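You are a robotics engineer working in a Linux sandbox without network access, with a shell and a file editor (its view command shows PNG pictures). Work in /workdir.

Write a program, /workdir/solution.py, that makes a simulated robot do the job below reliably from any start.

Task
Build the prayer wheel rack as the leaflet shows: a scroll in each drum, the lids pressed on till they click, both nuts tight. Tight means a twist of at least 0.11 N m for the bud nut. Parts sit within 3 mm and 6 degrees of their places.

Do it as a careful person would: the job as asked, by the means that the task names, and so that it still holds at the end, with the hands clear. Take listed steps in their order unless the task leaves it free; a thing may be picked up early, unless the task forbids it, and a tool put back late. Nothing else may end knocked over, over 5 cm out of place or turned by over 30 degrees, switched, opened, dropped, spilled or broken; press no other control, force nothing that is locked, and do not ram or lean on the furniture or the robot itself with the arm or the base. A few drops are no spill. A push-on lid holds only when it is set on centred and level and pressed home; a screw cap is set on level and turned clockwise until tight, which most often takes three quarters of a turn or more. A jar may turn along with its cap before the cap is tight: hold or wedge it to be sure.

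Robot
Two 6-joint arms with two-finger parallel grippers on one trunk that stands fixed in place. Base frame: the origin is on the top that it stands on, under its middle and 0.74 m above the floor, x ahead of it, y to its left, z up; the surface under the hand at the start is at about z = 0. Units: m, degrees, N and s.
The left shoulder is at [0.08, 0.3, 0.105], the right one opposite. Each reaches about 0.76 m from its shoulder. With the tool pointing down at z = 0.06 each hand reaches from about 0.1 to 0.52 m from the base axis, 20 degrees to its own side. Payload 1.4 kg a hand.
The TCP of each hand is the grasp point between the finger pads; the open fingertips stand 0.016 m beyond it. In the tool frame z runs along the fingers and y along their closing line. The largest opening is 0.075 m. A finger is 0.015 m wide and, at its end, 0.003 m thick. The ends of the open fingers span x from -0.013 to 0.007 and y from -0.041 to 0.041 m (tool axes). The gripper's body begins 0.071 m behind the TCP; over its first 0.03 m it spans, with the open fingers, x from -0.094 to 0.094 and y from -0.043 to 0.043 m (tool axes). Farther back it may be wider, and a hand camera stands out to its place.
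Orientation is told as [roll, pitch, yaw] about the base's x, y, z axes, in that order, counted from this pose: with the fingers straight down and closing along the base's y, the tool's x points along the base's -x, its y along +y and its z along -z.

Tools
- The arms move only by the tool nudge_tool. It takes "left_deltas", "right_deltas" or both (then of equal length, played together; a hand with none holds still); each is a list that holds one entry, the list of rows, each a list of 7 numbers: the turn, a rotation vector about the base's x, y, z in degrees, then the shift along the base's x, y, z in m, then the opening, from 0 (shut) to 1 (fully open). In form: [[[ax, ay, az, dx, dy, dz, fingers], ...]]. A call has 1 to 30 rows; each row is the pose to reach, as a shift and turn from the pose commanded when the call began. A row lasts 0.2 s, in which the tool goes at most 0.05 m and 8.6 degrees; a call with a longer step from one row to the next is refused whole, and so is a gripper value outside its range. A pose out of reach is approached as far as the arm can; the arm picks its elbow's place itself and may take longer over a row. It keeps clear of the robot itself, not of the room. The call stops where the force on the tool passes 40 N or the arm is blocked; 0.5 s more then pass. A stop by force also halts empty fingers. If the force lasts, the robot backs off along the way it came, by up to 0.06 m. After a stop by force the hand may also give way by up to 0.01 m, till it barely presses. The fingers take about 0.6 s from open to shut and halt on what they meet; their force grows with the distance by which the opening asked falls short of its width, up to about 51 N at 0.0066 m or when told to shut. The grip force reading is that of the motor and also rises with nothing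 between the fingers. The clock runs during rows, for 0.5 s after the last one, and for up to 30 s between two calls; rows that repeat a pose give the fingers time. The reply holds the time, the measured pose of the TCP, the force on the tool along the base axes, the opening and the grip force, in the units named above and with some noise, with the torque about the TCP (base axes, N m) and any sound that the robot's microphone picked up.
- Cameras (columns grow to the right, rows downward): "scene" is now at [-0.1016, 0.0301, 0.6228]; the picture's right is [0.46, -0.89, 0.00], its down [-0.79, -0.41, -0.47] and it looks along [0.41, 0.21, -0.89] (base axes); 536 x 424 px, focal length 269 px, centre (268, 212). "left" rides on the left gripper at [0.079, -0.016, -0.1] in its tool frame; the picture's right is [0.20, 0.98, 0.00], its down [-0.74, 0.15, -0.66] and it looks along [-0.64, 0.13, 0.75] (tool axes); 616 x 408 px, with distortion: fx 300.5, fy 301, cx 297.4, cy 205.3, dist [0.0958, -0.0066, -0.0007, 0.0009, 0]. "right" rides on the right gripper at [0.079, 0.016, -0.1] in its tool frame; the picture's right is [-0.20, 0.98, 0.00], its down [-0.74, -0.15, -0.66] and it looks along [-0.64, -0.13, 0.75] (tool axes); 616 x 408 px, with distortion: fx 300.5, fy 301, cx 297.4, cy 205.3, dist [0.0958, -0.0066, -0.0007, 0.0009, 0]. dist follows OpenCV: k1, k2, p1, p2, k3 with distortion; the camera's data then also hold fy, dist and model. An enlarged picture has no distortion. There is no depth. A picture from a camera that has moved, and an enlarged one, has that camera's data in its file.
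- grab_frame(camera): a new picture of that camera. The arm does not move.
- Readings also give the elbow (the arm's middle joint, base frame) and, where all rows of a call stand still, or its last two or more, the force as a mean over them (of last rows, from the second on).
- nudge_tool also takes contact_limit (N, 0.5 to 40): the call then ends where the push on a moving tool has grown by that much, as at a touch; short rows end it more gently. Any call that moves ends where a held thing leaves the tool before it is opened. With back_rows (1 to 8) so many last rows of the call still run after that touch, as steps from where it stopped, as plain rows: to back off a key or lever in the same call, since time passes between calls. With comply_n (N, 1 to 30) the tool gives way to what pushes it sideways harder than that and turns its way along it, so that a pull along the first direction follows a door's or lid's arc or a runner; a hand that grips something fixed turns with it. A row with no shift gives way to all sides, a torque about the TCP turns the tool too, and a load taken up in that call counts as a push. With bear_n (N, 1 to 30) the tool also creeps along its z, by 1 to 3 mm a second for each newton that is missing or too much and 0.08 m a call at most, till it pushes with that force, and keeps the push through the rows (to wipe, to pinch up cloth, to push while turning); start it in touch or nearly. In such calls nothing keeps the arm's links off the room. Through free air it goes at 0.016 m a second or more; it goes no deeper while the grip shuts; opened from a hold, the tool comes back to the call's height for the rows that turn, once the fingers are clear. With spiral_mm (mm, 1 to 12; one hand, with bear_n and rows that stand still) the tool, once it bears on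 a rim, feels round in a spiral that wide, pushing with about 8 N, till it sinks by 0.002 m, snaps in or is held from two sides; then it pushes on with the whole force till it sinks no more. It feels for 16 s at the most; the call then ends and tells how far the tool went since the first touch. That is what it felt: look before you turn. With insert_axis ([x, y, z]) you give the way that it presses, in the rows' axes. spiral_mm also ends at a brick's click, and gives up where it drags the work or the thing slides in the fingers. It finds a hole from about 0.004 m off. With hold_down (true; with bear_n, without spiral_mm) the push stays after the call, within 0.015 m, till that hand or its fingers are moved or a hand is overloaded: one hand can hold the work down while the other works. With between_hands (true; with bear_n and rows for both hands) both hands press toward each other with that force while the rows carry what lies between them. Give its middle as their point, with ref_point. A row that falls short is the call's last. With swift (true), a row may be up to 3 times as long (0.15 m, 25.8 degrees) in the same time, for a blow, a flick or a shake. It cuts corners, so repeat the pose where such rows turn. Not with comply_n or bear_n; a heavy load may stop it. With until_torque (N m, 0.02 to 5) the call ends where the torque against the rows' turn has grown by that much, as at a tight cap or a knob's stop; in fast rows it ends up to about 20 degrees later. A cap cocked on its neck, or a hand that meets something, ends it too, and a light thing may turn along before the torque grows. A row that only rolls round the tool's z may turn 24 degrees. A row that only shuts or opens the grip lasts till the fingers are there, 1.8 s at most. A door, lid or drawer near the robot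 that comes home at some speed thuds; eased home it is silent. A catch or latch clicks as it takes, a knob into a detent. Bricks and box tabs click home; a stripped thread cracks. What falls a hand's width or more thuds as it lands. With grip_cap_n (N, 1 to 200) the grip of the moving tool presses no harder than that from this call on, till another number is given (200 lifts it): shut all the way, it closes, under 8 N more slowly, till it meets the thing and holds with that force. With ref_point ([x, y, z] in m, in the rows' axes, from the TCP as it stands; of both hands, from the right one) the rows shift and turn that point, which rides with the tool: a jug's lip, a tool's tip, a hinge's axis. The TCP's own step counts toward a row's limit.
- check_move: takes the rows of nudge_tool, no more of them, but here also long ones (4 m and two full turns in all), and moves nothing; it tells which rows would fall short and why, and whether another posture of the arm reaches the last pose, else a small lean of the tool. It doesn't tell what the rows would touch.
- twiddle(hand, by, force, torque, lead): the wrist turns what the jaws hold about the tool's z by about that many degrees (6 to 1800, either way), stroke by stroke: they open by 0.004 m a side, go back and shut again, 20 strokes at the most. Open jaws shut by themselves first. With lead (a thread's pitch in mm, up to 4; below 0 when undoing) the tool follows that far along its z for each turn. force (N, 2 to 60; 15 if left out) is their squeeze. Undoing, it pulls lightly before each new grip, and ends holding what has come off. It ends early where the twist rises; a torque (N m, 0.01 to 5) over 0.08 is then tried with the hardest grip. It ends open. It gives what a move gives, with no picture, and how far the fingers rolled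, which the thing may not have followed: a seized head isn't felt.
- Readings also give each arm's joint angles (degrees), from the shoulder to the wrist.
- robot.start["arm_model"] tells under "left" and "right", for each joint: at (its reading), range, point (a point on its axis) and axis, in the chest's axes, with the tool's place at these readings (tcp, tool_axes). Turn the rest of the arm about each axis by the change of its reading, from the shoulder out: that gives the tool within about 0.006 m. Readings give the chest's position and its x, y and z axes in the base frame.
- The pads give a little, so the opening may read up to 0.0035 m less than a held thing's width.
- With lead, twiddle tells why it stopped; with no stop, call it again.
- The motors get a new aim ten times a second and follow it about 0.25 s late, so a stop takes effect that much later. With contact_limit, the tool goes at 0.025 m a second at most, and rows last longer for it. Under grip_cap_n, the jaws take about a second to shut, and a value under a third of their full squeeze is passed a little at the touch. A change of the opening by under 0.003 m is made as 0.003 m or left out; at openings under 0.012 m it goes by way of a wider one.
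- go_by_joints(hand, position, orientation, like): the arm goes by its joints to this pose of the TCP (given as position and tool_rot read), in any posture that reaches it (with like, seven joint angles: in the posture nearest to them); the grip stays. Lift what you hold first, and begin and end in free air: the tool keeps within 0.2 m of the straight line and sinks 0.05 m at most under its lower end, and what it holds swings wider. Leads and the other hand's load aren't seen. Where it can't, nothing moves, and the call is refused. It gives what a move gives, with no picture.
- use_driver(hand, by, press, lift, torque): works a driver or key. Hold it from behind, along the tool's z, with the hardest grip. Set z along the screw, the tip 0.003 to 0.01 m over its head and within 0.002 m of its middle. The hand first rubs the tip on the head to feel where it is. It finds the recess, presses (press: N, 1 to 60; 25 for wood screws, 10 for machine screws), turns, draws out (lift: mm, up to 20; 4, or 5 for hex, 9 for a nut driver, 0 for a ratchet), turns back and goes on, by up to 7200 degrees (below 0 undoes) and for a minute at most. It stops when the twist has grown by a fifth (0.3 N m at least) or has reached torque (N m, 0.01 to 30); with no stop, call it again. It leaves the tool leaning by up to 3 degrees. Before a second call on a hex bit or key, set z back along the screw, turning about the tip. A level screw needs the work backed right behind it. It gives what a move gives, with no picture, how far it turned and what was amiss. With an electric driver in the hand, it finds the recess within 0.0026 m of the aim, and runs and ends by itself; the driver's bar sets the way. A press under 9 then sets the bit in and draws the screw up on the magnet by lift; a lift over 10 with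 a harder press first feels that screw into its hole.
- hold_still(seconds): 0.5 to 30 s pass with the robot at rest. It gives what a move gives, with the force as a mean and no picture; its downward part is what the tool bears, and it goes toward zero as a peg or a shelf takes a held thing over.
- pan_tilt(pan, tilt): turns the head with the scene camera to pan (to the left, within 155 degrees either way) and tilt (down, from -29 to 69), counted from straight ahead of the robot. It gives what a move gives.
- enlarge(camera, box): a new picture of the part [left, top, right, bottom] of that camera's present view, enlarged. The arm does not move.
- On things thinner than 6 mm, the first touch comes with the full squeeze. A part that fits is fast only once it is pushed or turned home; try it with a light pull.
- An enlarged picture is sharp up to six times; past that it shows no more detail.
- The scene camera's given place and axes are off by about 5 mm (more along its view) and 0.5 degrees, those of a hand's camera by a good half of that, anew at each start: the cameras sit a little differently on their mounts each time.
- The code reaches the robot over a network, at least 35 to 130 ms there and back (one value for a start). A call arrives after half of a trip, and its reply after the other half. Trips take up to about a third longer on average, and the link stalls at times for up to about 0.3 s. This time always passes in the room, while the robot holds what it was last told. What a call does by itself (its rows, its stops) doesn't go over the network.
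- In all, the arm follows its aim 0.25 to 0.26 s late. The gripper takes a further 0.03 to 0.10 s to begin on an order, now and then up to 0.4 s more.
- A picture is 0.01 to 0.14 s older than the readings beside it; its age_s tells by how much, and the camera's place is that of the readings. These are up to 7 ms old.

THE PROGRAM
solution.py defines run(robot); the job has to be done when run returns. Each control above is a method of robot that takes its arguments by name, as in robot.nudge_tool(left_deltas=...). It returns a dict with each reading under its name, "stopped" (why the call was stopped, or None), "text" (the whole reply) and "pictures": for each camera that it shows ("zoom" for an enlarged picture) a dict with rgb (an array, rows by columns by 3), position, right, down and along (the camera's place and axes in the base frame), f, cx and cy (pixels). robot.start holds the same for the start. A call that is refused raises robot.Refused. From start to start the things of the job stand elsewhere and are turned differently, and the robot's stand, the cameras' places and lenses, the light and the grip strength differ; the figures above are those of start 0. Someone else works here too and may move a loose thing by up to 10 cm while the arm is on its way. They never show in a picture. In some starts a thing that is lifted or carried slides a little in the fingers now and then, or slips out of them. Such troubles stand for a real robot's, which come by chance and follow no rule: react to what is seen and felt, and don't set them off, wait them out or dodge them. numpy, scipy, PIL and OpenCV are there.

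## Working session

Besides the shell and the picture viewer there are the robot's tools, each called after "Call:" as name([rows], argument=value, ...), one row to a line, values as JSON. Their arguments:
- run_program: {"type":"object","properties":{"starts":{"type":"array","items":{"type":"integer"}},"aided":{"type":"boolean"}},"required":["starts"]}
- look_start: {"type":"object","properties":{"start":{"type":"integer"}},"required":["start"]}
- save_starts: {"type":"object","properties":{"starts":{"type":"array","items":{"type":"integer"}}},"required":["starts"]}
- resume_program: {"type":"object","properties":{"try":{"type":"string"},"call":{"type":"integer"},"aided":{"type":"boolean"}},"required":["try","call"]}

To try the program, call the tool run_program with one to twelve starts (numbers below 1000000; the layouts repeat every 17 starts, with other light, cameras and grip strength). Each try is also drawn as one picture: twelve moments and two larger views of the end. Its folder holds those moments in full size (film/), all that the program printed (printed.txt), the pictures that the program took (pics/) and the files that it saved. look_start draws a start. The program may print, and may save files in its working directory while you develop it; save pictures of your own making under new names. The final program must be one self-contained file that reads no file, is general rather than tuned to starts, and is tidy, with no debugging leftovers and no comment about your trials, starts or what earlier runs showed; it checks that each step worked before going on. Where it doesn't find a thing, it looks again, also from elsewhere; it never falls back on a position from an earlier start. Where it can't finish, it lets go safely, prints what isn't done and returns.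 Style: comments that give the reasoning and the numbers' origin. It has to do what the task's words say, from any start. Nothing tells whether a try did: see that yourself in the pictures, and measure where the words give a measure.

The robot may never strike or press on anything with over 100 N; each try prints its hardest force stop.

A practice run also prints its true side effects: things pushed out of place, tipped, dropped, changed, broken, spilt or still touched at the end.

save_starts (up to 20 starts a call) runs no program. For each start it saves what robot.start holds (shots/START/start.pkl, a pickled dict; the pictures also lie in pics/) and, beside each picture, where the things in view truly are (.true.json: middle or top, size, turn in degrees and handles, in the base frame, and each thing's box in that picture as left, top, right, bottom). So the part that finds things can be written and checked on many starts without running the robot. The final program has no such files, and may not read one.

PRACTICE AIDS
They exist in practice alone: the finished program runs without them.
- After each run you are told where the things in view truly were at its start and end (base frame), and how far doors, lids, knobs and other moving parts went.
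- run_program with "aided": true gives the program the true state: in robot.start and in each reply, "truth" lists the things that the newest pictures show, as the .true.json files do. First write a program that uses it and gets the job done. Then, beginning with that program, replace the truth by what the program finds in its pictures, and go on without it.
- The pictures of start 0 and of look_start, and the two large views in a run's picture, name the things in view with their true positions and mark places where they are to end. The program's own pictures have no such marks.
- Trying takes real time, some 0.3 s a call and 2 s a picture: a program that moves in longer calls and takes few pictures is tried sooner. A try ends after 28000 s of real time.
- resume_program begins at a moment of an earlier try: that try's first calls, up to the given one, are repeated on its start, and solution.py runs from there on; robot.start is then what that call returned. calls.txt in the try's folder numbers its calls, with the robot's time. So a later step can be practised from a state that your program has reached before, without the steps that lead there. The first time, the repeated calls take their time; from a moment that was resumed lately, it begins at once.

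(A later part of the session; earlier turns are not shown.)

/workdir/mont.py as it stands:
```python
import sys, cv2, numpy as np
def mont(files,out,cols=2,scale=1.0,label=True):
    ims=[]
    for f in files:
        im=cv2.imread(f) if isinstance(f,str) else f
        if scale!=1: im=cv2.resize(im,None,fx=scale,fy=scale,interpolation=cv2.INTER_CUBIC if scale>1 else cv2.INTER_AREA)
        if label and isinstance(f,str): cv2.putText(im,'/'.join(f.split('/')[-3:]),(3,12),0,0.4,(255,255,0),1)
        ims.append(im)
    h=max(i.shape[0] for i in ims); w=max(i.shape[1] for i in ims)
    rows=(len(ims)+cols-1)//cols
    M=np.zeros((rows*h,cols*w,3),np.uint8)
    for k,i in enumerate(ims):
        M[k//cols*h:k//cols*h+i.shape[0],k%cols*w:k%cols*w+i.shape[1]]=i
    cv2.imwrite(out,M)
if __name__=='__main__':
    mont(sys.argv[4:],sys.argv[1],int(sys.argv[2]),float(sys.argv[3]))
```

```bash
cd /workdir; cat src/g_*.py src/h_*.py; cat dev/hooks.py
```

```text
# ---------------------------------------------------------------------------------------------
# Handling. Every move near a part ends with a picture and is corrected from it.
# ---------------------------------------------------------------------------------------------

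def examine(rig, view, thing, *doubts):
    """Find a thing in a view. A small part's distance shows only in its size, so it is enlarged."""
    if not rig.observe(view, thing, *doubts):
        return False
    if thing.name in ROUND:
        middle = apply(thing.pose(), thing.kind.height / 2 * UP)
        rig.observe(rig.closer(view, middle, 0.042 if thing.name == "drum" else 0.03), thing)
    return True


def look(rig, arm, thing=None):
    """Find the arm's load, and a thing on the table, in one picture of the hand's camera."""
    view = rig.picture(arm)
    if arm.load and not examine(rig, view, arm.load, *IN_HAND):
        raise Setback(f"the {arm.load.name} isn't seen in the fingers")
    if thing and not examine(rig, view, thing, *ON_TABLE):
        raise Setback(f"the {thing.name} isn't seen where it was")
    return view


def align(rig, arm, thing, goal, point, degrees, mm):
    """Look and correct till the tool is at goal() within these limits, judged at one of its points."""
    for attempt in range(6):
        look(rig, arm, thing)
        off = norm(miss(arm.pose(), goal(), point) / np.sqrt(np.diag(spread(degrees, mm))))
        log("align", thing.name, attempt, "off %.2f" % off, miss(arm.pose(), goal(), point) * np.r_[[57.3] * 3, [1000] * 3])  #DEV
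        if off < 1 + 0.2 * attempt:
            return
        arm.settle(goal())
    raise Setback(f"the {arm.hand} hand doesn't come to rest at the {thing.name}")


def check_grip(arm, kind):
    """The pads give by up to 3.5 mm; outside of that the fingers hold something else, or nothing."""
    if not -4.5 * MM < arm.width - kind.width < 2 * MM:
        raise Setback(f"the fingers read {arm.width / MM:.1f} mm on a {kind.name}")


def reach_for(rig, arm, part, goal):
    """Bring the open fingers round a part; goal(height) is the tool's pose that far above the hold."""
    kind, planned = part.kind, part.pose()
    arm.opening = open_width(kind) / OPEN
    travel(rig, arm, arm.posture(lifted(arm, goal(), 0.06)))
    look(rig, arm, part)
    if norm((part.pose() - planned)[:3, 3]) > 0.015:
        raise Setback(f"the {kind.name} isn't where the grasp was planned")
    above = kind.height - kind.low + 0.008  # the fingertips just clear the part's top
    arm.line(goal(above))
    align(rig, arm, part, lambda: goal(above), kind.pad, 3, (4, 4, 5))
    arm.line(goal(), 0.008)
    align(rig, arm, part, goal, kind.pad, 2, (2.2, 2.2, 2))


def take(rig, arm, part, hold, facing):
    kind = part.kind
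    reach_for(rig, arm, part, lambda height=0.0: shift(z=height) @ part.pose() @ facing @ hold)
    # The pads centre the part and square it to themselves; its other offsets stay as they were.
    offset = gap(inv(hold), inv(arm.pose()) @ part.pose() @ facing) * [0, 1, 0, 1, 0, 1]
    arm.set_fingers(0, kind.grip)
    log("grip", kind.name, arm.width)  #DEV
    check_grip(arm, kind)
    part.put(arm, inv(hold) @ step(offset), spread((0.7, 2, 0.5), (1.2, 0.5, 1.2)))
    arm.load = part
    arm.line(lifted(arm, arm.pose(), 0.06), 0.015)
    check_grip(arm, kind)
    look(rig, arm)
    log("held", kind.name, gap(inv(hold), part.local()) * np.r_[[57.3] * 3, [1000] * 3])  #DEV


def let_go(arm, carrier, pose, cov):
    """Open a little and note where the load now is."""
    part, arm.load = arm.load, None
    arm.set_fingers(part.kind.width + 0.007)
    part.put(carrier, pose, cov)


def set_down(rig, arm, spots):
    """Stand the load on the handiest of these free spots of the table."""
    part = arm.load
    poses = np.reshape([spot @ headings(part.kind) for spot in spots], (-1, 4, 4))
    costs = table_costs(rig, arm, part.kind, shift(z=2 * MM) @ poses @ inv(part.local()))
    if not np.isfinite(costs).any():
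        raise Setback(f"the {part.name} can't be set down as it is held")

    def goal(height):
        return shift(z=height) @ poses[costs.argmin()] @ inv(part.local())

    travel(rig, arm, arm.posture(lifted(arm, goal(0), 0.06)))
    check_grip(arm, part.kind)
    view = look(rig, arm)
    for landmark in rig.loose() + [rig.stand]:  # they tell how high the hand truly is here
        if rig.in_sight(view, landmark):
            rig.observe(view, landmark)
    arm.line(goal(0.012))
    arm.line(goal(-3 * MM), 0.005, learn=0)
    pose = part.pose()
    let_go(arm, None, shift(*pose[:2, 3]) @ turn(2, heading(pose[:3, 0])), on_table(2, 1))
    arm.line(lifted(arm, arm.pose(), 0.06), 0.015, learn=0)
    look(rig, arm, part)


def gauge(rig, arm, place, facing):
    """Stand the held nut on the rail for a moment. That tells its distance from the camera, which
    pictures alone give only to some 3 mm: too little to tell the stud's top from its thread."""
    nut = arm.load

    def spot():  # midway between the stud and the next hole
        return seat_of(rig, nut.kind, 0.8 * place) @ facing

    arm.line(shift(z=0.008) @ spot() @ inv(nut.local()))
    look(rig, arm, rig.stand)
    arm.line(shift(z=-0.005) @ spot() @ inv(nut.local()), 0.004, learn=0)
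    look(rig, arm, rig.stand)
    log("gauge", gap(spot(), nut.pose()) * np.r_[[57.3] * 3, [1000] * 3]); truth_error(rig, arm, nut)  #DEV
    if abs(gap(spot(), nut.pose())[5]) > 4.5 * MM:
        raise Setback("the nut didn't come to stand on the rail")
    rig.belief.impose(lambda: inv(spot()) @ nut.pose(), np.r_[rig.stand.slots(), nut.slots()], np.eye(4),
                      spread((1, 1, 90), (100, 100, 0.2)))
    log("gauged", gap(spot(), nut.pose()) * np.r_[[57.3] * 3, [1000] * 3], rig.belief.x[nut.bias]); truth_error(rig, arm, nut)  #DEV
    arm.line(shift(z=0.018) @ arm.pose(), learn=0)


def thread(rig, arm, place, facing):
    """Bring the load's hole over the tip of its spindle or stud, and a little way down on it."""
    part, kind = arm.load, arm.load.kind
    rise = kind.tip - kind.seat

    def goal(height, offset=np.eye(4)):
        return shift(z=height) @ seat_of(rig, kind, place) @ facing @ offset @ inv(part.local())

    planned = rig.stand.pose()
    travel(rig, arm, arm.posture(lifted(arm, goal(rise + 0.008), 0.016)))
    check_grip(arm, kind)
    look(rig, arm, rig.stand)
    if norm((rig.stand.pose() - planned)[:3, 3]) > 0.015:
        raise Setback("the stand isn't where the way was planned")
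    if kind.name == "nut":
        gauge(rig, arm, place, facing)
    push, enough = (6 * MM, NUT_ENTERS / 2 * MM) if kind.name == "nut" else (9 * MM, 3.5 * MM)
    # A hole catches the pointed tip within 2.4 mm or more. The camera looks along the part's x and
    # is least sure of that, so after a miss the aim is shifted that way first.
    for x, y in ((0, 0), (2, 0), (-2, 0), (0, 2), (0, -2)):
        offset = shift(x * MM, y * MM)
        arm.settle(goal(rise + 0.005, offset))
        align(rig, arm, rig.stand, lambda: goal(rise + 0.005, offset), part.local()[:3, 3],
              (1.5, 1.5, 0.4) if kind.name == "rail" else (1.5, 1.5, 10), (0.9, 0.9, 3))
        truth_error(rig, arm, part); checkpoint(rig, "hover " + kind.name)  #DEV
        arm.line(goal(rise - push, offset), 0.004, learn=0)
        check_grip(arm, kind)
        rig.belief.loosen(rig.stand.slot, on_table(0.5, 0.2))
        look(rig, arm, rig.stand)
        error = gap(seat_of(rig, kind, place) @ shift(z=rise) @ facing, part.pose())
        log("threaded", kind.name, x, y, error * np.r_[[57.3] * 3, [1000] * 3]); truth_error(rig, arm, part)  #DEV
        if norm(error[3:5]) < 3 * MM and error[5] < -enough:
            return
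        arm.line(goal(rise + 0.008, offset), learn=0)
        look(rig, arm, rig.stand)
    raise Setback(f"the {kind.name} didn't go onto the tip")


def height_left(rig, part, place):
    """How far above its seat a part is."""
    return (part.pose() - seat_of(rig, part.kind, place))[2, 3]


def put_on(rig, arm, places):
    """Put the load on the handiest of these places of the stand, and see that it lies there."""
    part, kind = arm.load, arm.load.kind
    poses = np.array([seat_of(rig, kind, place) @ headings(kind) for place in places]) @ inv(part.local())
    costs, drops = seat_costs(rig, arm, kind, poses)
    if not np.isfinite(costs.min()):
        raise Setback(f"the {kind.name} can't be put on as it is held")
    i, j = np.unravel_index(costs.argmin(), costs.shape)
    place, facing, drop = places[i], headings(kind)[j], drops[i, j]
    log("put_on", kind.name, place, "facing", j, "drop", drop, "cost %.2f" % costs.min())  #DEV
    thread(rig, arm, place, facing)
    rig.heard = ""
    # From here on the spindle guides the part, and knows better than the camera where it belongs.
    rest = kind.tip - NUT_ENTERS * MM if kind.name == "nut" else kind.seat
    arm.line(shift(z=drop + rest - kind.seat - height_left(rig, part, place)) @ arm.pose(), 0.01, learn=0)
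    checkpoint(rig, "lowered " + kind.name)  #DEV
    if kind.name == "lid":
        press_home(rig, arm)
    let_go(arm, rig.stand, shift(place * MM, 0, rest) @ facing, spread((0.5, 0.5, 0.1), (0.4, 0.4, 1)))
    part.place = place
    rig.belief.loosen(rig.stand.slot, on_table(0.7, 0.3))
    view = rig.picture(arm)
    rig.observe(view, rig.stand)
    seen = examine(rig, view, part, 0.0, spread((2, 2, 0.1), (1, 1, 10)))
    log("SEATED", kind.name, place, seen, part.local()[:3, 3] / MM); truth_error(rig, arm, part)  #DEV
    if kind.name != "nut":
        rig.finish(part)
    arm.line(lifted(arm, arm.pose(), max(kind.tip - kind.seat - drop, kind.height) - kind.low + 0.025), 0.015, learn=0)


def press_home(rig, arm):
    """Press the lid down, harder and harder, till it clicks. Lids take 5 to 25 N."""
    rest, knob = arm.command, apply(arm.load.local(), 0.02 * UP)
    for force in (8, 14, 20, 26, 32):
        if not clicked(rig):
            reply = arm.send([rest + arm.bearing(knob, force)] * 3)
            log("press", force, reply[arm.hand + "_ft_force"], rig.heard)  #DEV
    arm.send([rest] * 2)
    if not clicked(rig):
        raise Setback("the lid didn't click")


def clicked(rig):
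    return "snap" in rig.heard or "click" in rig.heard


def tighten(rig, nut):
    """Screw a nut down stroke by stroke, turning the tilted hand about the stud, till it is tight."""
    arm, hold, arc = choose_stroke(rig, nut)
    kind = nut.kind

    def goal(height=0.0, yaw=arc[0]):
        return shift(z=height) @ nut.pose() @ turn(2, yaw) @ hold

    def twist(yaws, height=-2 * MM, **options):
        """Turn through these facings, pressing down lightly, and read the torque about the stud."""
        reply = arm.follow(arm.posture(goal(height, np.array(yaws))), learn=0, **options)
        lever = (arm.pose() - nut.pose())[:3, 3]
        value = (reply[arm.hand + "_torque"] + np.cross(lever, reply[arm.hand + "_ft_force"]))[2]
        log("twist", "%.0f %.3f" % (arc[0] - yaws[-1], value), "width %.1f" % (arm.width / MM))  #DEV
        return value

    park(rig, next(other for other in rig.arms if other is not arm))
    reach_for(rig, arm, nut, goal)
    idle = [twist([yaw], 0) for yaw in arc[1:5]][1:]  # what the joints' friction alone reads
    arm.follow(arm.posture(goal(0, arc[4::-1])))
    for _ in range(int(TURNS * 360 / (arc[0] - arc[-1]))):
        checkpoint(rig, "stroke")  #DEV
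        align(rig, arm, rig.stand, goal, kind.pad, 3, (2.2, 2.2, 2.5))
        examine(rig, rig.picture(arm), nut, spread(0.1, (0.05, 0.05, 0.5)))
        log("stroke", "height %.1f" % (height_left(rig, nut, nut.place) / MM), "idle %.3f" % np.median(idle)); truth_error(rig, arm, nut, True)  #DEV
        # Each stroke begins as a short trial with a firm grip, under which the fingers slip only
        # at about 0.3 N m. If the nut is free, the rest is turned with a grip that slips at a third
        # of that, so that the loose stand isn't dragged round when the nut meets the rail.
        arm.set_fingers(0, 24)
        check_grip(arm, kind)
        yaw, extra = arc[2], [twist(arc[1:3]) - np.median(idle)]
        while extra[-1] > TIGHT / 2.5 and sorted([0] + extra)[-2] < TIGHT and len(extra) < 7:
            yaw -= 3
            extra.append(twist([yaw]) - np.median(idle))
        tight = sorted([0] + extra)[-2] >= TIGHT
        if not tight:
            twist(np.r_[yaw, arc[arc < yaw]], grip_cap_n=8)
        arm.set_fingers(kind.width + 0.012)
        if tight:
            break
        arm.follow(arm.posture(goal(0, arc[::-1])))
    else:
        raise Setback("the nut doesn't get tight")
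    look(rig, arm, rig.stand)
    log("TIGHT", np.array(extra), "height %.1f" % (height_left(rig, nut, nut.place) / MM)); truth_error(rig, arm, nut, True)  #DEV
    if height_left(rig, nut, nut.place) > 2.5 * MM:
        raise Setback("the nut sticks above the rail")
    rig.finish(nut)
    arm.line(lifted(arm, arm.pose(), 0.05), 0.015, learn=0)


# ---------------------------------------------------------------------------------------------
# The job
# ---------------------------------------------------------------------------------------------

PATIENCE = 4  # setbacks in a row after which the job is given up


def glance(rig, arm, posture):
    travel(rig, arm, posture)
    view = rig.picture(arm)
    for thing in [rig.stand] + rig.loose():
        if rig.in_sight(view, thing) and norm((thing.pose() - view.camera())[:3, 3]) < 0.6:
            rig.observe(view, thing)
    rig.scan(view)
    rig.note_table(view)


def explore(rig, names):
    """As long as parts are missing, look with the hands' cameras where the table wasn't seen."""
    # Most of what looks like clutter is clutter, but a part may stand hidden behind it.
    worth = (from_bases(GRID) < 0.78) * (from_bases(GRID) > 0.07) * (GRID[..., 0] > 0.03) * (0.15 + (rig.clutter > 0))
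    for thing in rig.things:
        worth[thing.shapes[0].distance(apply(inv(thing.pose()), GRID)) < 0.015] = 0
    for _ in range(8):
        if not any(map(rig.missing, names)):
            return
        unseen = cv2.GaussianBlur(worth * ~rig.searched, (0, 0), 3)
        point = GRID[np.unravel_index(unseen.argmax(), unseen.shape)]
        worth[norm(GRID - point, axis=-1) < 0.09] = 0
        log("explore", point, unseen.max(), [n for n in names if rig.missing(n)])  #DEV
        for arm in rig.arms[::1 if point[1] > 0 else -1]:
            Q = outlooks(rig, arm, point, (0.28, 0.36, 0.46, 0.58), 0.04)
            if len(Q) and not arm.load:
                cameras = forward(arm.hand, Q)[:, :3, 3] - point  # the steeper the view, the less is hidden
                glance(rig, arm, Q[np.argmax(unit(cameras)[:, 2] - 0.3 * posture_cost(Q))])
                park(rig, arm)
                break


def prepare(rig):
    """Draw the arms in, find the things, and learn each arm's errors by looking at the stand."""
    for arm in rig.arms:
        rig.observe_fingers(rig.picture(arm))
        start = arm.pose()
        arm.swing([arm.posture(lifted(arm, shift(*-0.08 * (start[:3, 3] - base_of(arm.hand))) @ start, 0.05)),
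                   tucked(arm, arm.q[0]), tucked(arm, 60 * SIDE[arm.hand])])
    rig.survey()
    if not rig.stand:
        raise Setback("the stand wasn't found")
    for arm in rig.arms:
        visited = []
        for margin in (0.07, 0.05, 0.04):
            Q = outlooks(rig, arm, apply(rig.stand.pose(), 0.05 * UP), (0.26, 0.33, 0.42, 0.52), margin)
            novelty = np.min([norm(Q - q, axis=1) for q in visited], 0) if visited else -norm(Q - tucked(arm, 0), axis=1)
            visited.append(Q[np.argmax(np.minimum(novelty, 70) - 0.1 * norm(Q - arm.q, axis=1))])
            travel(rig, arm, visited[-1])
            view = rig.picture(arm)
            rig.observe(view, rig.stand)
            report(rig, arm)  #DEV
        if any(map(rig.missing, KINDS)):  # with the arm over here, what it hid comes into view
            view = rig.overview(60 * SIDE[arm.hand])
            rig.scan(view)
            rig.note_table(view)
        park(rig, arm)
    explore(rig, KINDS)


def advance(rig, kind, setbacks):
    """Do the next thing that brings a part of this kind nearer to being fast in its place."""
    places = rig.open_places(kind.name)
    holder = next((arm for arm in rig.arms if arm.load), None)
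    unfinished = rig.seated(kind.name)
    if holder and setbacks % 2:
        put_on(rig, holder, places)
    elif holder:  # a second try didn't help, so the part is taken anew
        set_down(rig, holder, free_spots(rig, holder.load))
    elif unfinished and kind.name == "nut":
        tighten(rig, unfinished[0])
    elif not unfinished and not rig.loose(kind.name):
        raise Setback(f"no {kind.name} is to be found")
    else:
        part, place, arm, hold, facing, spot = choose(rig, unfinished or rig.loose(kind.name), places)
        park(rig, next(other for other in rig.arms if other is not arm))
        take(rig, arm, part, hold, facing)
        if spot is None:
            put_on(rig, arm, [place])
        else:
            set_down(rig, arm, [spot])


def back_off(rig, arm):
    """Lift a hand clear of whatever it was at, empty unless it still has its load."""
    if arm.load:
        try:
            check_grip(arm, arm.load.kind)
            look(rig, arm)
        except Setback:
            rig.things.remove(arm.load)
            arm.load = None
    if not arm.load and arm.opening == 0:
        arm.set_fingers(arm.width + 0.012)
    low = carried(arm.pose(), hand_balls(arm.hand, arm.width))[:, 2].min()
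    low = min(low, arm.load.pose()[2, 3]) if arm.load else low
    if low < 0.15:
        arm.line(lifted(arm, arm.pose(), 0.16 - low), 0.015, learn=0)
    park(rig, arm)


def recover(rig, kind):
    """Clear the hands out of the way and look at everything again."""
    for arm in rig.arms:
        back_off(rig, arm)
    rig.searched[:] = False
    rig.survey()
    explore(rig, [kind.name])


def build(rig):
    for kind in KINDS.values():
        setbacks, troubled = 0, False
        while rig.open_places(kind.name):
            left = len(rig.open_places(kind.name))
            try:
                if troubled:
                    recover(rig, kind)
                checkpoint(rig, kind.name)  #DEV
                advance(rig, kind, setbacks)
                setbacks, troubled = setbacks * (len(rig.open_places(kind.name)) == left), False
            except Setback as trouble:
                log("SETBACK", trouble)  #DEV
                setbacks, troubled = setbacks + 1, True
                if setbacks > PATIENCE:
                    raise


def run(robot):
    rig = Rig(robot)
    try:
        prepare(rig)
        report(rig)  #DEV
        build(rig)
        for arm in rig.arms:
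            park(rig, arm)
        log("FINISHED", "real %.0f cpu %.0f" % (_time.time() - DEV.t0, _time.process_time()))  #DEV
    except Exception:  #DEV
        import traceback; log("CRASH", traceback.format_exc().replace("\n", " | ")[-900:]); checkpoint(rig, "crash")  #DEV
import pickle as _pk, os as _os, time as _time
np.set_printoptions(linewidth=250,precision=3,suppress=True)
class DEV: keep=True; f=None; calls=0; clock=0; truth=[]; n=0; pic=0; t0=_time.time(); quiet=False; rig=None; ft=[]; cmds=[]
def log(*a):
    if DEV.quiet: return
    if DEV.f is None: DEV.f=open('log.txt','w')
    print('%4d %6.1f'%(DEV.calls,DEV.clock),*[np.array2string(x,precision=4 if np.abs(x).max()<1 and x.shape==(3,) else 2,separator=' ',max_line_width=300) if isinstance(x,np.ndarray) and x.size else x for x in a],file=DEV.f,flush=True)
def count_call(name,reply):
    DEV.calls+=1; DEV.clock=reply.get('clock',DEV.clock)
    if reply.get('truth'): DEV.truth=reply['truth']
    t=reply['text']
    if name=='nudge_tool' and DEV.rig:
        for a in DEV.rig.arms: DEV.ft.append((DEV.calls,a.hand,reply[a.hand+'_joint angles'],reply.get(a.hand+'_mean force'),reply[a.hand+'_ft_force'],reply[a.hand+'_torque'],a.load is not None))
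    if reply.get('stopped') or name not in('nudge_tool','grab_frame','enlarge','pan_tilt') or 'sound' in t.lower() or 'hear' in t.lower() or 'microphone' in t.lower(): log('TEXT',name,' | '.join(l for l in t.split('\n') if not l.startswith(('left_','right_','chest','clock','head pan')))[:700])
NAMES={'stand':'wheel stand','bush':'bearing bush','drum':'wheel drum','scroll':'paper scroll','lid':'drum lid','rail':'top rail','nut':'bud nut'}
def report(rig,arm=None):
    x=rig.belief.x
    if arm: s=x[arm.slot]; log("calib",arm.hand,"zero",s[:6],"sag",s[6:10],"offset",s[10:13]*1000,"play",s[13:19],"drift",s[19:]*1000); return
    for t in rig.things: log('thing',t.name,t.pose()[:3,3],round(float(heading(t.pose()[:3,0])),1),type(t.carrier).__name__)
    im=np.dstack([rig.bare*120,rig.bare*120,rig.covered*120+(rig.clutter<0)*130]).astype(np.uint8)
    for t in rig.things: cv2.circle(im,tuple(int(v) for v in (t.pose()[1::-1,3]-GRID[0,0,1::-1])/CELL),2,(0,255,0),-1)
    cv2.imwrite('map.png',cv2.resize(im[::-1,::-1],None,fx=3,fy=3,interpolation=0))
def shape_name(s): return ([k for k in SHAPES if SHAPES[k][0] is s[0]]+[None])[0]
def show_fit(view,shapes,prior,T,others,cov,after,share,count,good):
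    name=shape_name(shapes) or 'fingers'; d=gap(prior,T)
    log('fit',name,view.arm.hand if view.arm else 'scene','OK' if good else 'BAD','share %.2f n %d maha %.1f'%(share,count,d@inv(cov)@d),'d',d*np.r_[[57.3]*3,[1000]*3],'sd',np.sqrt(np.diag(after))[3:]*1000,'f %d swell %.2f'%(view.f[0],fit.last['swell']))
    if name=='fingers' and good or DEV.quiet: return
    if not hasattr(view,'im'): view.im=cv2.resize(cv2.cvtColor(view.picture['rgb'],cv2.COLOR_RGB2BGR),None,fx=1.5,fy=1.5,interpolation=cv2.INTER_CUBIC); view.no=DEV.calls; cv2.putText(view.im,str(view.no),(5,20),0,0.7,(255,255,0),2)
    P,M,C=outline(shapes,T,others); uv,n,g,ok=in_pixels(view,T,P,M)
    for p in uv[ok]: cv2.circle(view.im,tuple(int(x) for x in np.round(((p+.5)*1.5-.5)*8)),6,(0,255,0) if good else (255,0,255),-1,cv2.LINE_AA,3)
    _os.makedirs('fits',exist_ok=True); cv2.imwrite('fits/%04d.jpg'%view.no,view.im)
    if view.arm:
        DEV.n+=1; pic=dict(view.picture); pic['rgb']=cv2.imencode('.png',pic['rgb'])[1] if not good or DEV.keep else None
        if pic['rgb'] is not None: pic['done']=list(DEV.rig.done) if DEV.rig else []; _pk.dump((pic,name,prior,T,cov,[(p,shape_name(s) or view.arm.width) for p,s in others],share,good),open('fits/%04d_%s_%d.pkl'%(view.no,name,DEV.n),'wb'))

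def dump_rig(rig):
    th=rig.things; ref=lambda c: None if c is None else ('arm',rig.arms.index(c)) if isinstance(c,Arm) else ('thing',th.index(c))
    skip=('rig','belief','robot','arms','things','stand','shapes','kind','carrier','load')
    own=lambda o:{k:v for k,v in vars(o).items() if k not in skip}
    return dict(calls=DEV.calls,rig=own(rig),belief=vars(rig.belief),stand=ref(rig.stand),arms=[(own(a),ref(a.load)) for a in rig.arms],things=[(own(t),ref(t.carrier)) for t in th])
def load_rig(robot,d):
    rig=Rig.__new__(Rig); rig.heard=''; rig.done=[]; vars(rig).update(d['rig']); rig.robot=robot; rig.belief=Belief(); vars(rig.belief).update(d['belief'])
    rig.arms=[Arm.__new__(Arm) for _ in d['arms']]; rig.things=[Thing.__new__(Thing) for _ in d['things']]
    get=lambda r: None if r is None else (rig.arms if r[0]=='arm' else rig.things)[r[1]]
    for a,(v,l) in zip(rig.arms,d['arms']): vars(a).update(v); a.rig=rig; a.belief=rig.belief; a.load=get(l)
    for t,(v,c) in zip(rig.things,d['things']): vars(t).update(v); t.belief=rig.belief; t.shapes=SHAPES[t.name]; t.kind=KINDS.get(t.name); t.carrier=get(c); t.bias=t.bias if hasattr(t,'bias') else rig.belief.add(np.diag([0.035,0.035,0.015])**2*({'nut':1}.get(t.name,0.01))**2)
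    rig.stand=get(d['stand']); [rig.finish(t) for t in list(rig.things) if getattr(t,'fast',0)]; rig.stand.shapes=assembly(rig.done); DEV.calls=d['calls']; DEV.rig=rig; return rig
def checkpoint(rig,tag):
    DEV.rig=rig
    if DEV.quiet: return
    _os.makedirs('ck',exist_ok=True); import gzip
    with gzip.open('ck/%d.pkl.gz'%DEV.calls,'wb',compresslevel=1) as f: _pk.dump(dump_rig(rig),f)
    log('CHECKPOINT',tag,'real %.0f'%(_time.time()-DEV.t0)); _pk.dump((DEV.ft,DEV.cmds),open('ft.pkl','wb'))
def resume(robot,path):
    import gzip
    return load_rig(robot,_pk.load(gzip.open('/workdir/runs/'+path)))
def truth_error(rig,arm,part,more=False):
    T=[t for t in DEV.truth if t['name']==NAMES[part.name]]; S=[t for t in DEV.truth if t['name']=='wheel stand']
    if not T or not S: return
    c=apply(part.pose(),part.kind.height/2*UP); t=min(T,key=lambda t:norm(t['centre']-c))
    e=(c-apply(rig.stand.pose(),0.06585*UP))-(np.array(t['centre'])-S[0]['centre'])
    cam=(arm.pose()@arm.lens)[:3,3]; v=unit(c-cam); l=unit(np.cross(UP,v)); u=np.cross(v,l)
    log('ERR',part.name,'view %.1f lat %.1f up %.1f dist %.0f | z %.1f'%(e@v/MM,e@l/MM,e@u/MM,norm(c-cam)/MM,e[2]/MM),'true',np.array(t['centre'])/MM,{k:v for k,v in t.items() if k not in('name','centre','size','box')} if more else '','stand',S[0]['centre'],S[0].get('yaw',''))
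```

```bash
cd /workdir; echo; cat res sg lg fl; cat dev/lib.py dev/fake.py dev/x_res.py dev/ed.py
```

```text
#!/bin/bash
sed "s/RUN/$1/; s/CALL/$2/" /workdir/dev/${3:-x_res.py} > /workdir/dev/x_tmp.py; cd /workdir; python build.py x_tmp.py
#!/bin/bash
# sg RUN [from] [to] [extra include]
awk -v a=${2:-0} -v b=${3:-99999} '$1>=a && $1<=b' /workdir/runs/$1*/log.txt | grep -E "SETBACK|ERR|TIGHT|FINISHED|threaded|SEATED|TEXT|stroke|STROKE|explore|BAD|PLAN|put_on|CRASH${4:+|$4}" | sed 's/  */ /g; s/\[ /[/g; s/ stand \[.*//' | cut -c1-${W:-150}
#!/bin/bash
# lg RUN [from] [to] [extra exclude]
awk -v a=${2:-0} -v b=${3:-99999} '$1>=a && $1<=b' /workdir/runs/$1*/log.txt | grep -v "like\|fit fingers\|scene OK\|found\| thing \|travel\|calib${4:+\|$4}" | sed 's/  */ /g; s/\[ /[/g' | cut -c1-${W:-170}
#!/bin/bash
# fl RUNDIR from to [extra include] : motion log
awk -v a=$2 -v b=$3 '$1>=a && $1<=b' /workdir/runs/$1/log.txt | grep -E "PLAN|travel|follow|SETBACK|align|put_on|TEXT|held|gauge|press|STROKE${4:+|$4}" | sed 's/  */ /g; s/\[ /[/g; s/ stand \[.*//' | cut -c1-${W:-150}
import glob,os,sys,pickle,json,time
sys.path[:0]=['/workdir','/workdir/dev']
for _f in sorted(glob.glob('/workdir/src/*.py')): exec(compile(open(_f).read(),_f,'exec'))
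exec(open('/workdir/dev/hooks.py').read())
from mont import mont
from scipy.spatial import cKDTree
np.set_printoptions(linewidth=220,precision=3,suppress=True)
def adjoint(T):
    R,t=T[:3,:3],T[:3,3]; A=np.zeros((6,6)); A[:3,:3]=A[3:,3:]=R; A[3:,:3]=np.cross(t,R.T).T; return A
def camcov(T,rot,mm):
    A=adjoint(inv(T)); return A@spread(rot,mm)@A.T
def draw(view,shapes,T,others=(),k=2,im=None,col=(0,255,0),gamma=1):
    if im is None: im=cv2.resize((255*(cv2.cvtColor(view.picture['rgb'],cv2.COLOR_RGB2BGR)/255.)**gamma).astype(np.uint8),None,fx=k,fy=k,interpolation=cv2.INTER_CUBIC)
    P,M,C=outline(shapes,T,others); uv,n,g,ok=in_pixels(view,T,P,M)
    for p in uv[ok]: cv2.circle(im,tuple(int(x) for x in np.round(((p+.5)*k-.5)*8)),7,col,-1,cv2.LINE_AA,3)
    return im
def refine(make,dims,free,obs,iters=6,minshare=0.35,prior=0.05):
    """obs: list of [view,T,cov,T0,others]"""
    dims=dict(dims)
    for it in range(iters):
        A=np.eye(len(free))*prior; b=np.zeros(len(free)); shares=[]; rs=[]; sw=[]
        for o in obs:
            v,T,cov,T0,others=o[:5]; S=make(**dims)
            T,c,sh,n=fit(v,S,T,T0,cov,others); F=fit.last; o[1]=T; shares.append(sh)
            if sh<minshare: continue
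            P0,M0,_=outline(S,T,others); D=[]; g=norm(F['J'][:,3:6],axis=1); sw.append(F['swell'])
            for k in free:
                d=dict(dims); d[k]+=0.01; P1,M1,_=outline(make(**d),T,others)
                j=cKDTree(np.c_[P1,M1*0.003]).query(np.c_[F['P'],F['M']*0.003])[1]
                D.append(np.clip(((P1[j]-F['P'])*F['M']).sum(1)/0.01,-0.002,0.002)*g)
            D=np.array(D).T; w=F['w']/(2*F['sigma'])**2; J=F['J']; W=np.pad(inv(cov),(0,1))+np.diag([0]*6+[0.3**-2]); H=J.T@(J*w[:,None])+W; B=J.T@(D*w[:,None])
            A+=D.T@(D*w[:,None])-B.T@np.linalg.solve(H,B); b+=D.T@(w*F['res'])-B.T@np.linalg.solve(H,J.T@(w*F['res'])-W@np.r_[gap(T0,T),F['swell']]); rs.append(np.sqrt((w*F['res']**2).sum()/w.sum()))
        x=np.linalg.solve(A,b)
        for k,dx in zip(free,x): dims[k]+=float(np.clip(dx,-1.5,1.5))
        if it in(0,iters-1): print(it,'share %.2f/%.2f rms %.3f swell %.2f+-%.2f'%(np.median(shares),min(shares),np.median(rs),np.mean(sw),np.std(sw)),{k:round(dims[k],2) for k in free})
    print('sd',np.round(np.sqrt(np.diag(inv(A))),2))
    return dims
def read_pose(r,h):
    T=shift(*r[h+'_position']); T[:3,:3]=Rotation.from_euler('xyz',r[h+'_tool_rot'],degrees=True).as_matrix(); return T@DOWN
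def load_fit(f):
    pic,name,prior,T,cov,oth,share,good=pickle.load(open(f,'rb')); pic['rgb']=cv2.imdecode(pic['rgb'],1); vw=View(pic)
    S=lambda s: assembly(pic.get('done',[])) if s=='stand' else SHAPES[s] if isinstance(s,str) else finger_shapes(s)
    return vw,S(name) if name!='fingers' else None,prior,T,cov,[(p,S(s)) for p,s in oth]
def marks(vw,T,k=2,crop=None):
    im=cv2.resize(vw.picture['rgb'][:,:,::-1],None,fx=k,fy=k,interpolation=cv2.INTER_CUBIC); Fl=fit.last
    for p,w in zip(vw.project(apply(T,Fl['P'])),Fl['w']): cv2.circle(im,tuple(int(x) for x in np.round(((p+.5)*k-.5)*8)),10,(0,255,0) if w>.5 else (255,0,255),-1,cv2.LINE_AA,3)
    return im if crop is None else im[int(crop[1]*k):int(crop[3]*k),int(crop[0]*k):int(crop[2]*k)]
"""offline stand-in: python fake.py START  (kinematics, flat pictures, no forces)"""
import sys,os,pickle,json,glob,time
exec(compile(open('/workdir/solution.py').read(),'/workdir/solution.py','exec'))
COL={'red':(120,35,38),'gold':(190,140,35),'plain':(150,105,25),'copper':(165,80,45),'steel':(150,150,150),'black':(45,45,45),None:(45,45,45),'white':(225,225,220)}
def layout(s):
    f='/workdir/dev/layouts.json'; L=json.load(open(f)) if os.path.exists(f) else {}
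    if str(s%17) in L: return L[str(s%17)]
    T={}
    for f in glob.glob(f'/workdir/shots/{s%17}/pics/*.true.json'):
        for t in json.load(open(f))['things']: T[(t['name'],tuple(t['centre']))]=t
    back={v:k for k,v in NAMES.items()}
    return [(back[t['name']],*t['centre'][:2],t['yaw']) for t in T.values() if t['name'] in back]
class Fake:
    class Refused(Exception): pass
    def __init__(s,n):
        s.S=S=pickle.load(open(f'/workdir/shots/{n%17}/start.pkl','rb')); s.rng=np.random.default_rng(n); s.clock=0; s.head=S['head pan, tilt']
        s.things=[dict(name=k,T=shift(x,y)@turn(2,yaw),held=None) for k,x,y,yaw in layout(n)]; s.q,s.cmd,s.off,s.w,s.lens={},{},{},{},{}
        for h in SIDE:
            T=shift(*S[h+'_position']); T[:3,:3]=Rotation.from_euler('xyz',S[h+'_tool_rot'],degrees=True).as_matrix(); T=T@DOWN
            s.cmd[h]=T; s.q[h]=inverse(h,T); s.off[h]=s.rng.normal(size=6)*1.5; s.w[h]=0.075; s.lens[h]=inv(T)@View(S['pictures'][h]).told
        s.scene0=View(S['pictures']['scene']).told; s.h0=s.headT()
        s.start=s.reply(); s.start['pictures']={c:s.render(c) for c in('left','right','scene')}
    def headT(s): return shift(-0.15,0,0.6)@turn(2,s.head[0])@turn(1,s.head[1])
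    def tool(s,h): return forward(h,s.q[h]+s.off[h])
    def reply(s,text='',stopped=None):
        r=dict(stopped=stopped,text=text,clock=s.clock,pictures={}); r['head pan, tilt']=s.head
        for h,sd in SIDE.items():
            a=s.q[h]; T=forward(h,a); r[h+'_position']=T[:3,3].round(4); r[h+'_tool_rot']=Rotation.from_matrix((T@DOWN)[:3,:3]).as_euler('xyz',degrees=True).round(1)
            r[h+'_joint angles']=np.round([-sd*a[0],a[1],0,a[2],a[3],sd*a[4]+90,sd*a[5]],1); r[h+'_gripper_width']=s.w[h]; r[h+'_gripper_force']=0
            for k in('ft_force','torque','mean force'): r[h+'_'+k]=[0,0,0]
        return r
    def pose(s,t): return s.tool(t['held'])@t['T'] if t['held'] else t['T']
    def render(s,c,box=None):
        p=dict(s.S['pictures'][c]); H,W=p['rgb'].shape[:2]
        if c=='scene': told=s.headT()@inv(s.h0)@s.scene0; cam=told@step(np.r_[.005,-.004,.003,.003,.002,.005])
        else: told=forward(c,s.q[c])@s.lens[c]; cam=s.tool(c)@s.lens[c]@step(np.r_[.003,0,.002,.001,-.002,.003])
        if box:
            assert 0<=box[0]<box[2]<=W and 0<=box[1]<box[3]<=H,box
            k=W/(box[2]-box[0]); p.update(f=p['f']*k,fy=p['f']*k,cx=(p['cx']-box[0])*k,cy=(p['cy']-box[1])*k,dist=[0]*5)
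        p.update(position=told[:3,3],right=told[:3,0],down=told[:3,1],along=told[:3,2])
        v=View({**p,'rgb':p['rgb'][:8,:8]}); im=np.empty((H*3,W*3,3),np.uint8); im[:]=(185,145,102); items=[]
        def add(T,shapes):
            for sh in shapes:
                if isinstance(sh,Wedge): P=sh.corners.reshape(-1,3)
                elif isinstance(sh,Box): P=sh.centre+np.array(list(itertools.product((-1,1),repeat=3)))*(sh.half-sh.bevel*.3)
                else: P=sh.outline(inv(T)[:3,3])[0]
                P=apply(T,P)
                if len(P)>2 and P[:,2].min()>0.012:
                    z=norm(P.mean(0))+(0.15 if isinstance(sh,Box) and sh.half[0]>.1 and sh.half[1]>.03 else 0)-(0.02 if isinstance(sh,Ring) else 0)
                    items.append((z,P,(90,40,15) if isinstance(sh,Ring) else COL[sh.colour]))
        for t in s.things: add(inv(cam)@s.pose(t),SHAPES[t['name']])
        for h in SIDE: add(inv(cam)@s.tool(h),finger_shapes(s.w[h])[:8])
        for z,P,col in sorted(items,key=lambda i:-i[0]): cv2.fillConvexPoly(im,cv2.convexHull(np.clip((v.project(P)*3+1)*16,-3e5,3e5).astype(np.int32)),col,cv2.LINE_8,4)
        p['rgb']=cv2.resize(im,(W,H),interpolation=cv2.INTER_AREA); return p
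    def grab_frame(s,camera): return dict(stopped=None,text='',pictures={camera:s.render(camera)})
    def enlarge(s,camera,box): return dict(stopped=None,text='',pictures={'zoom':s.render(camera,box)})
    def pan_tilt(s,pan,tilt): s.head=[pan,tilt]; s.clock+=1.5; return s.reply()
    def hold_still(s,seconds): s.clock+=seconds; return s.reply()
    def check_move(s,**k): return dict(stopped=None,text='every row is in reach')
    def go_by_joints(s,hand,position,orientation,like=None):
        T=shift(*position); T[:3,:3]=Rotation.from_euler('xyz',orientation,degrees=True).as_matrix(); s.aim(hand,T@DOWN); return s.reply()
    def aim(s,h,T):
        c=inverse(h,T); assert room_in_joints(c)>-0.1,c
        s.cmd[h]=T; L=LAG*s.rng.uniform(.9,1.1,6); s.q[h]=np.clip(s.q[h],c-L,c+L)
    def nudge_tool(s,left_deltas=None,right_deltas=None,**k):
        for h,rows in(('left',left_deltas),('right',right_deltas)):
            if not rows: continue
            rows=np.array(rows[0]); assert 1<=len(rows)<=30 and np.isfinite(rows).all(); T0=s.cmd[h]
            for r in rows:
                T=T0.copy(); T[:3,3]+=r[3:6]; T[:3,:3]=Rotation.from_rotvec(r[:3],degrees=True).as_matrix()@T0[:3,:3]; d=gap(s.cmd[h],T)
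                assert norm(d[3:])<=.05 and norm(d[:3])<=np.radians(8.6),d
                s.aim(h,T); s.fingers(h,r[6]*OPEN); s.clock+=.2
        s.clock+=.6; return s.reply('click' if k.get('bear_n') else '')
    def fingers(s,h,w):
        held=[t for t in s.things if t['held']==h]
        if held:
            t=held[0]; K=KINDS[t['name']]
            if w>K.width:
                T=s.pose(t); t['held']=None; st=[t for t in s.things if t['name']=='stand'][0]['T']; L=inv(st)@T; x=min(K.places,key=lambda x:abs(x*MM-L[0,3]))
                if norm(L[:2,3]-[x*MM,0])<.004 and L[2,3]<K.tip: t['T']=st@shift(x*MM,0,K.seat); print('seated',t['name'],x,'off',(L[:3,3]-[x*MM,0,K.seat])*1000)
                else: t['T']=shift(*T[:2,3])@turn(2,heading(T[:3,0])); print('put',t['name'],T[:3,3])
                s.w[h]=w
            return
        s.w[h]=w
        for t in s.things:
            K=KINDS.get(t['name'])
            if K and w<K.width and not t['held']:
                p=apply(inv(t['T'])@s.tool(h),K.pad)
                if abs(p[1])<.012 and abs(p[0])<(.14 if K.name=='rail' else .008) and 0<p[2]<K.height+.005:
                    t['T']=inv(s.tool(h))@t['T']; t['T'][1,3]-=apply(t['T'],p[2]*UP)[1]; t['held']=h; s.w[h]=K.width; return
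if __name__=='__main__':
    n=int(sys.argv[1]); os.makedirs(f'/workdir/fake/{n}',exist_ok=True); os.chdir(f'/workdir/fake/{n}'); t=time.time()
    R=Fake(n); run(R); print('clock',round(R.clock),'calls',DEV.calls,'real',round(time.time()-t))
def run(robot):
    rig=resume(robot,'RUN/ck/CALL.pkl.gz')
    build(rig)
    for arm in rig.arms: park(rig,arm)
def sub(f,a,b):
    f='/workdir/src/'+f if '/' not in f else f
    s=open(f).read(); assert s.count(a)==1,(f,s.count(a),a); open(f,'w').write(s.replace(a,b))
def cut(f,a,b,new):
    """replace from the start of a up to the start of b (None: end)"""
    f='/workdir/src/'+f if '/' not in f else f
    s=open(f).read(); assert s.count(a)==1,(f,s.count(a),a); i=s.index(a); j=s.index(b,i+1) if b else len(s); open(f,'w').write(s[:i]+new+s[j:])
```

View /workdir/start0/pics/000_scene.png

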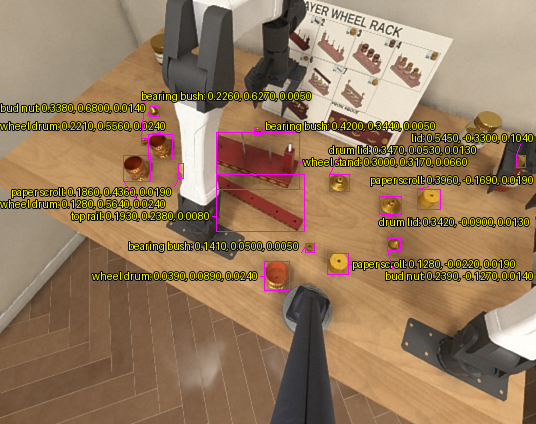

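```bash
cd /workdir; for k in bush drum scroll lid rail nut; do echo $k; grep -h "SEATED $k" runs/022_*/log.txt | sed 's/.*SEATED [a-z]* [-0-9]* //; s/[][]//g' | awk '{printf "%s:%.1f ", substr($1,1,1), $4}'; echo; done; grep -h "regained" runs/*/log.txt | head; grep -h "go_by_joints" runs/*/log.txt | cut -c1-300 | head -5; grep -h "press " runs/022_start10[58]/log.txt | cut -c1-140
```

```text
bush
T:25.8 T:26.2 T:25.9 T:26.1 T:26.3 T:26.2 T:26.4 T:26.1 T:25.9 T:26.0 T:25.7 T:26.0 T:26.1 T:26.0 T:26.1 T:26.1 T:25.6 T:26.2 T:26.1 T:25.8 
drum
T:34.2 T:34.5 T:34.6 F:35.0 T:34.5 T:34.5 T:34.5 T:35.2 T:33.7 T:34.8 T:34.7 T:34.5 T:34.4 
scroll
T:38.5 T:38.6 T:46.5 T:38.3 T:38.3 T:38.5 T:37.5 T:38.0 T:38.0 T:38.0 T:38.1 T:38.2 
lid
T:76.8 T:76.8 T:76.7 T:76.7 T:76.7 T:76.7 T:77.0 T:77.1 T:76.5 T:76.7 T:76.7 
rail
T:106.4 T:106.1 T:105.9 
nut
T:127.3 T:128.2 T:127.1 T:128.2 
 221  203.7 regained left [ 0.07  0.03 -0.04 -0.1  -0.06 -0.05]
 378  386.8 regained left [ 0.   0.1 -0.3  0.2  0.1  0.1]
 864  945.0 regained right [0.  0.  0.  0.  0.2 0. ]
 227  207.0 regained left [ 0.  -0.2  0.1 -0.1  0.1  0.4]
 304  239.1 regained left [-0.1  0.   0.  -0.1  0.   0.1]
 381  270.5 regained left [-0.1  0.   0.  -0.2  0.   0. ]
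 457  301.8 regained left [-0.1  0.   0.   0.  -0.1  0. ]
 118  127.8 regained left [ 0.   0.  -0.1  0.   0.1  0.1]
 148  147.0 regained left [ 0.3  0.1 -0.1  0.   0.1  0.1]
 179  166.8 regained left [ 0.1  0.  -0.1 -0.1  0.2  0.3]
 221  203.7 TEXT go_by_joints 
 378  386.8 TEXT go_by_joints 
 864  945.0 TEXT go_by_joints 
 227  207.0 TEXT go_by_joints stops so far: 1
 304  239.1 TEXT go_by_joints stops so far: 1
 457  432.4 press 8 [0.4, -1.3, 8.5] 
 458  433.6 press 14 [1.5, -0.8, 13.8] 
 459  434.8 press 20 [2.3, -0.9, 18.4] snap
 497  471.0 press 8 [2.4, 1.0, 11.2] 
 498  472.2 press 14 [0.9, 0.6, 15.1] 
 499  473.4 press 20 [0.7, -0.1, 17.9] snap
 528  502.5 press 8 [2.2, 2.1, 8.8] 
 529  503.6 press 14 [0.8, 2.2, 13.3] 
 530  504.9 press 20 [0.0, 1.1, 18.2] snap
 407  389.9 press 8 [1.8, 0.4, 10.0] 
 408  391.0 press 14 [1.0, 0.7, 14.2] 
 409  392.2 press 20 [0.8, 0.6, 19.9] snap
 438  420.8 press 8 [1.3, 0.2, 9.9] 
 439  422.0 press 14 [0.2, 1.0, 13.9] 
 440  423.1 press 20 [0.5, 0.5, 18.8] 
 441  424.3 press 26 [-0.1, 2.2, 14.5] snap
 470  449.9 press 8 [2.0, -0.4, 10.1] 
 471  451.0 press 14 [1.0, -0.2, 13.6] 
 472  452.2 press 20 [1.1, 0.1, 18.5] snap
```

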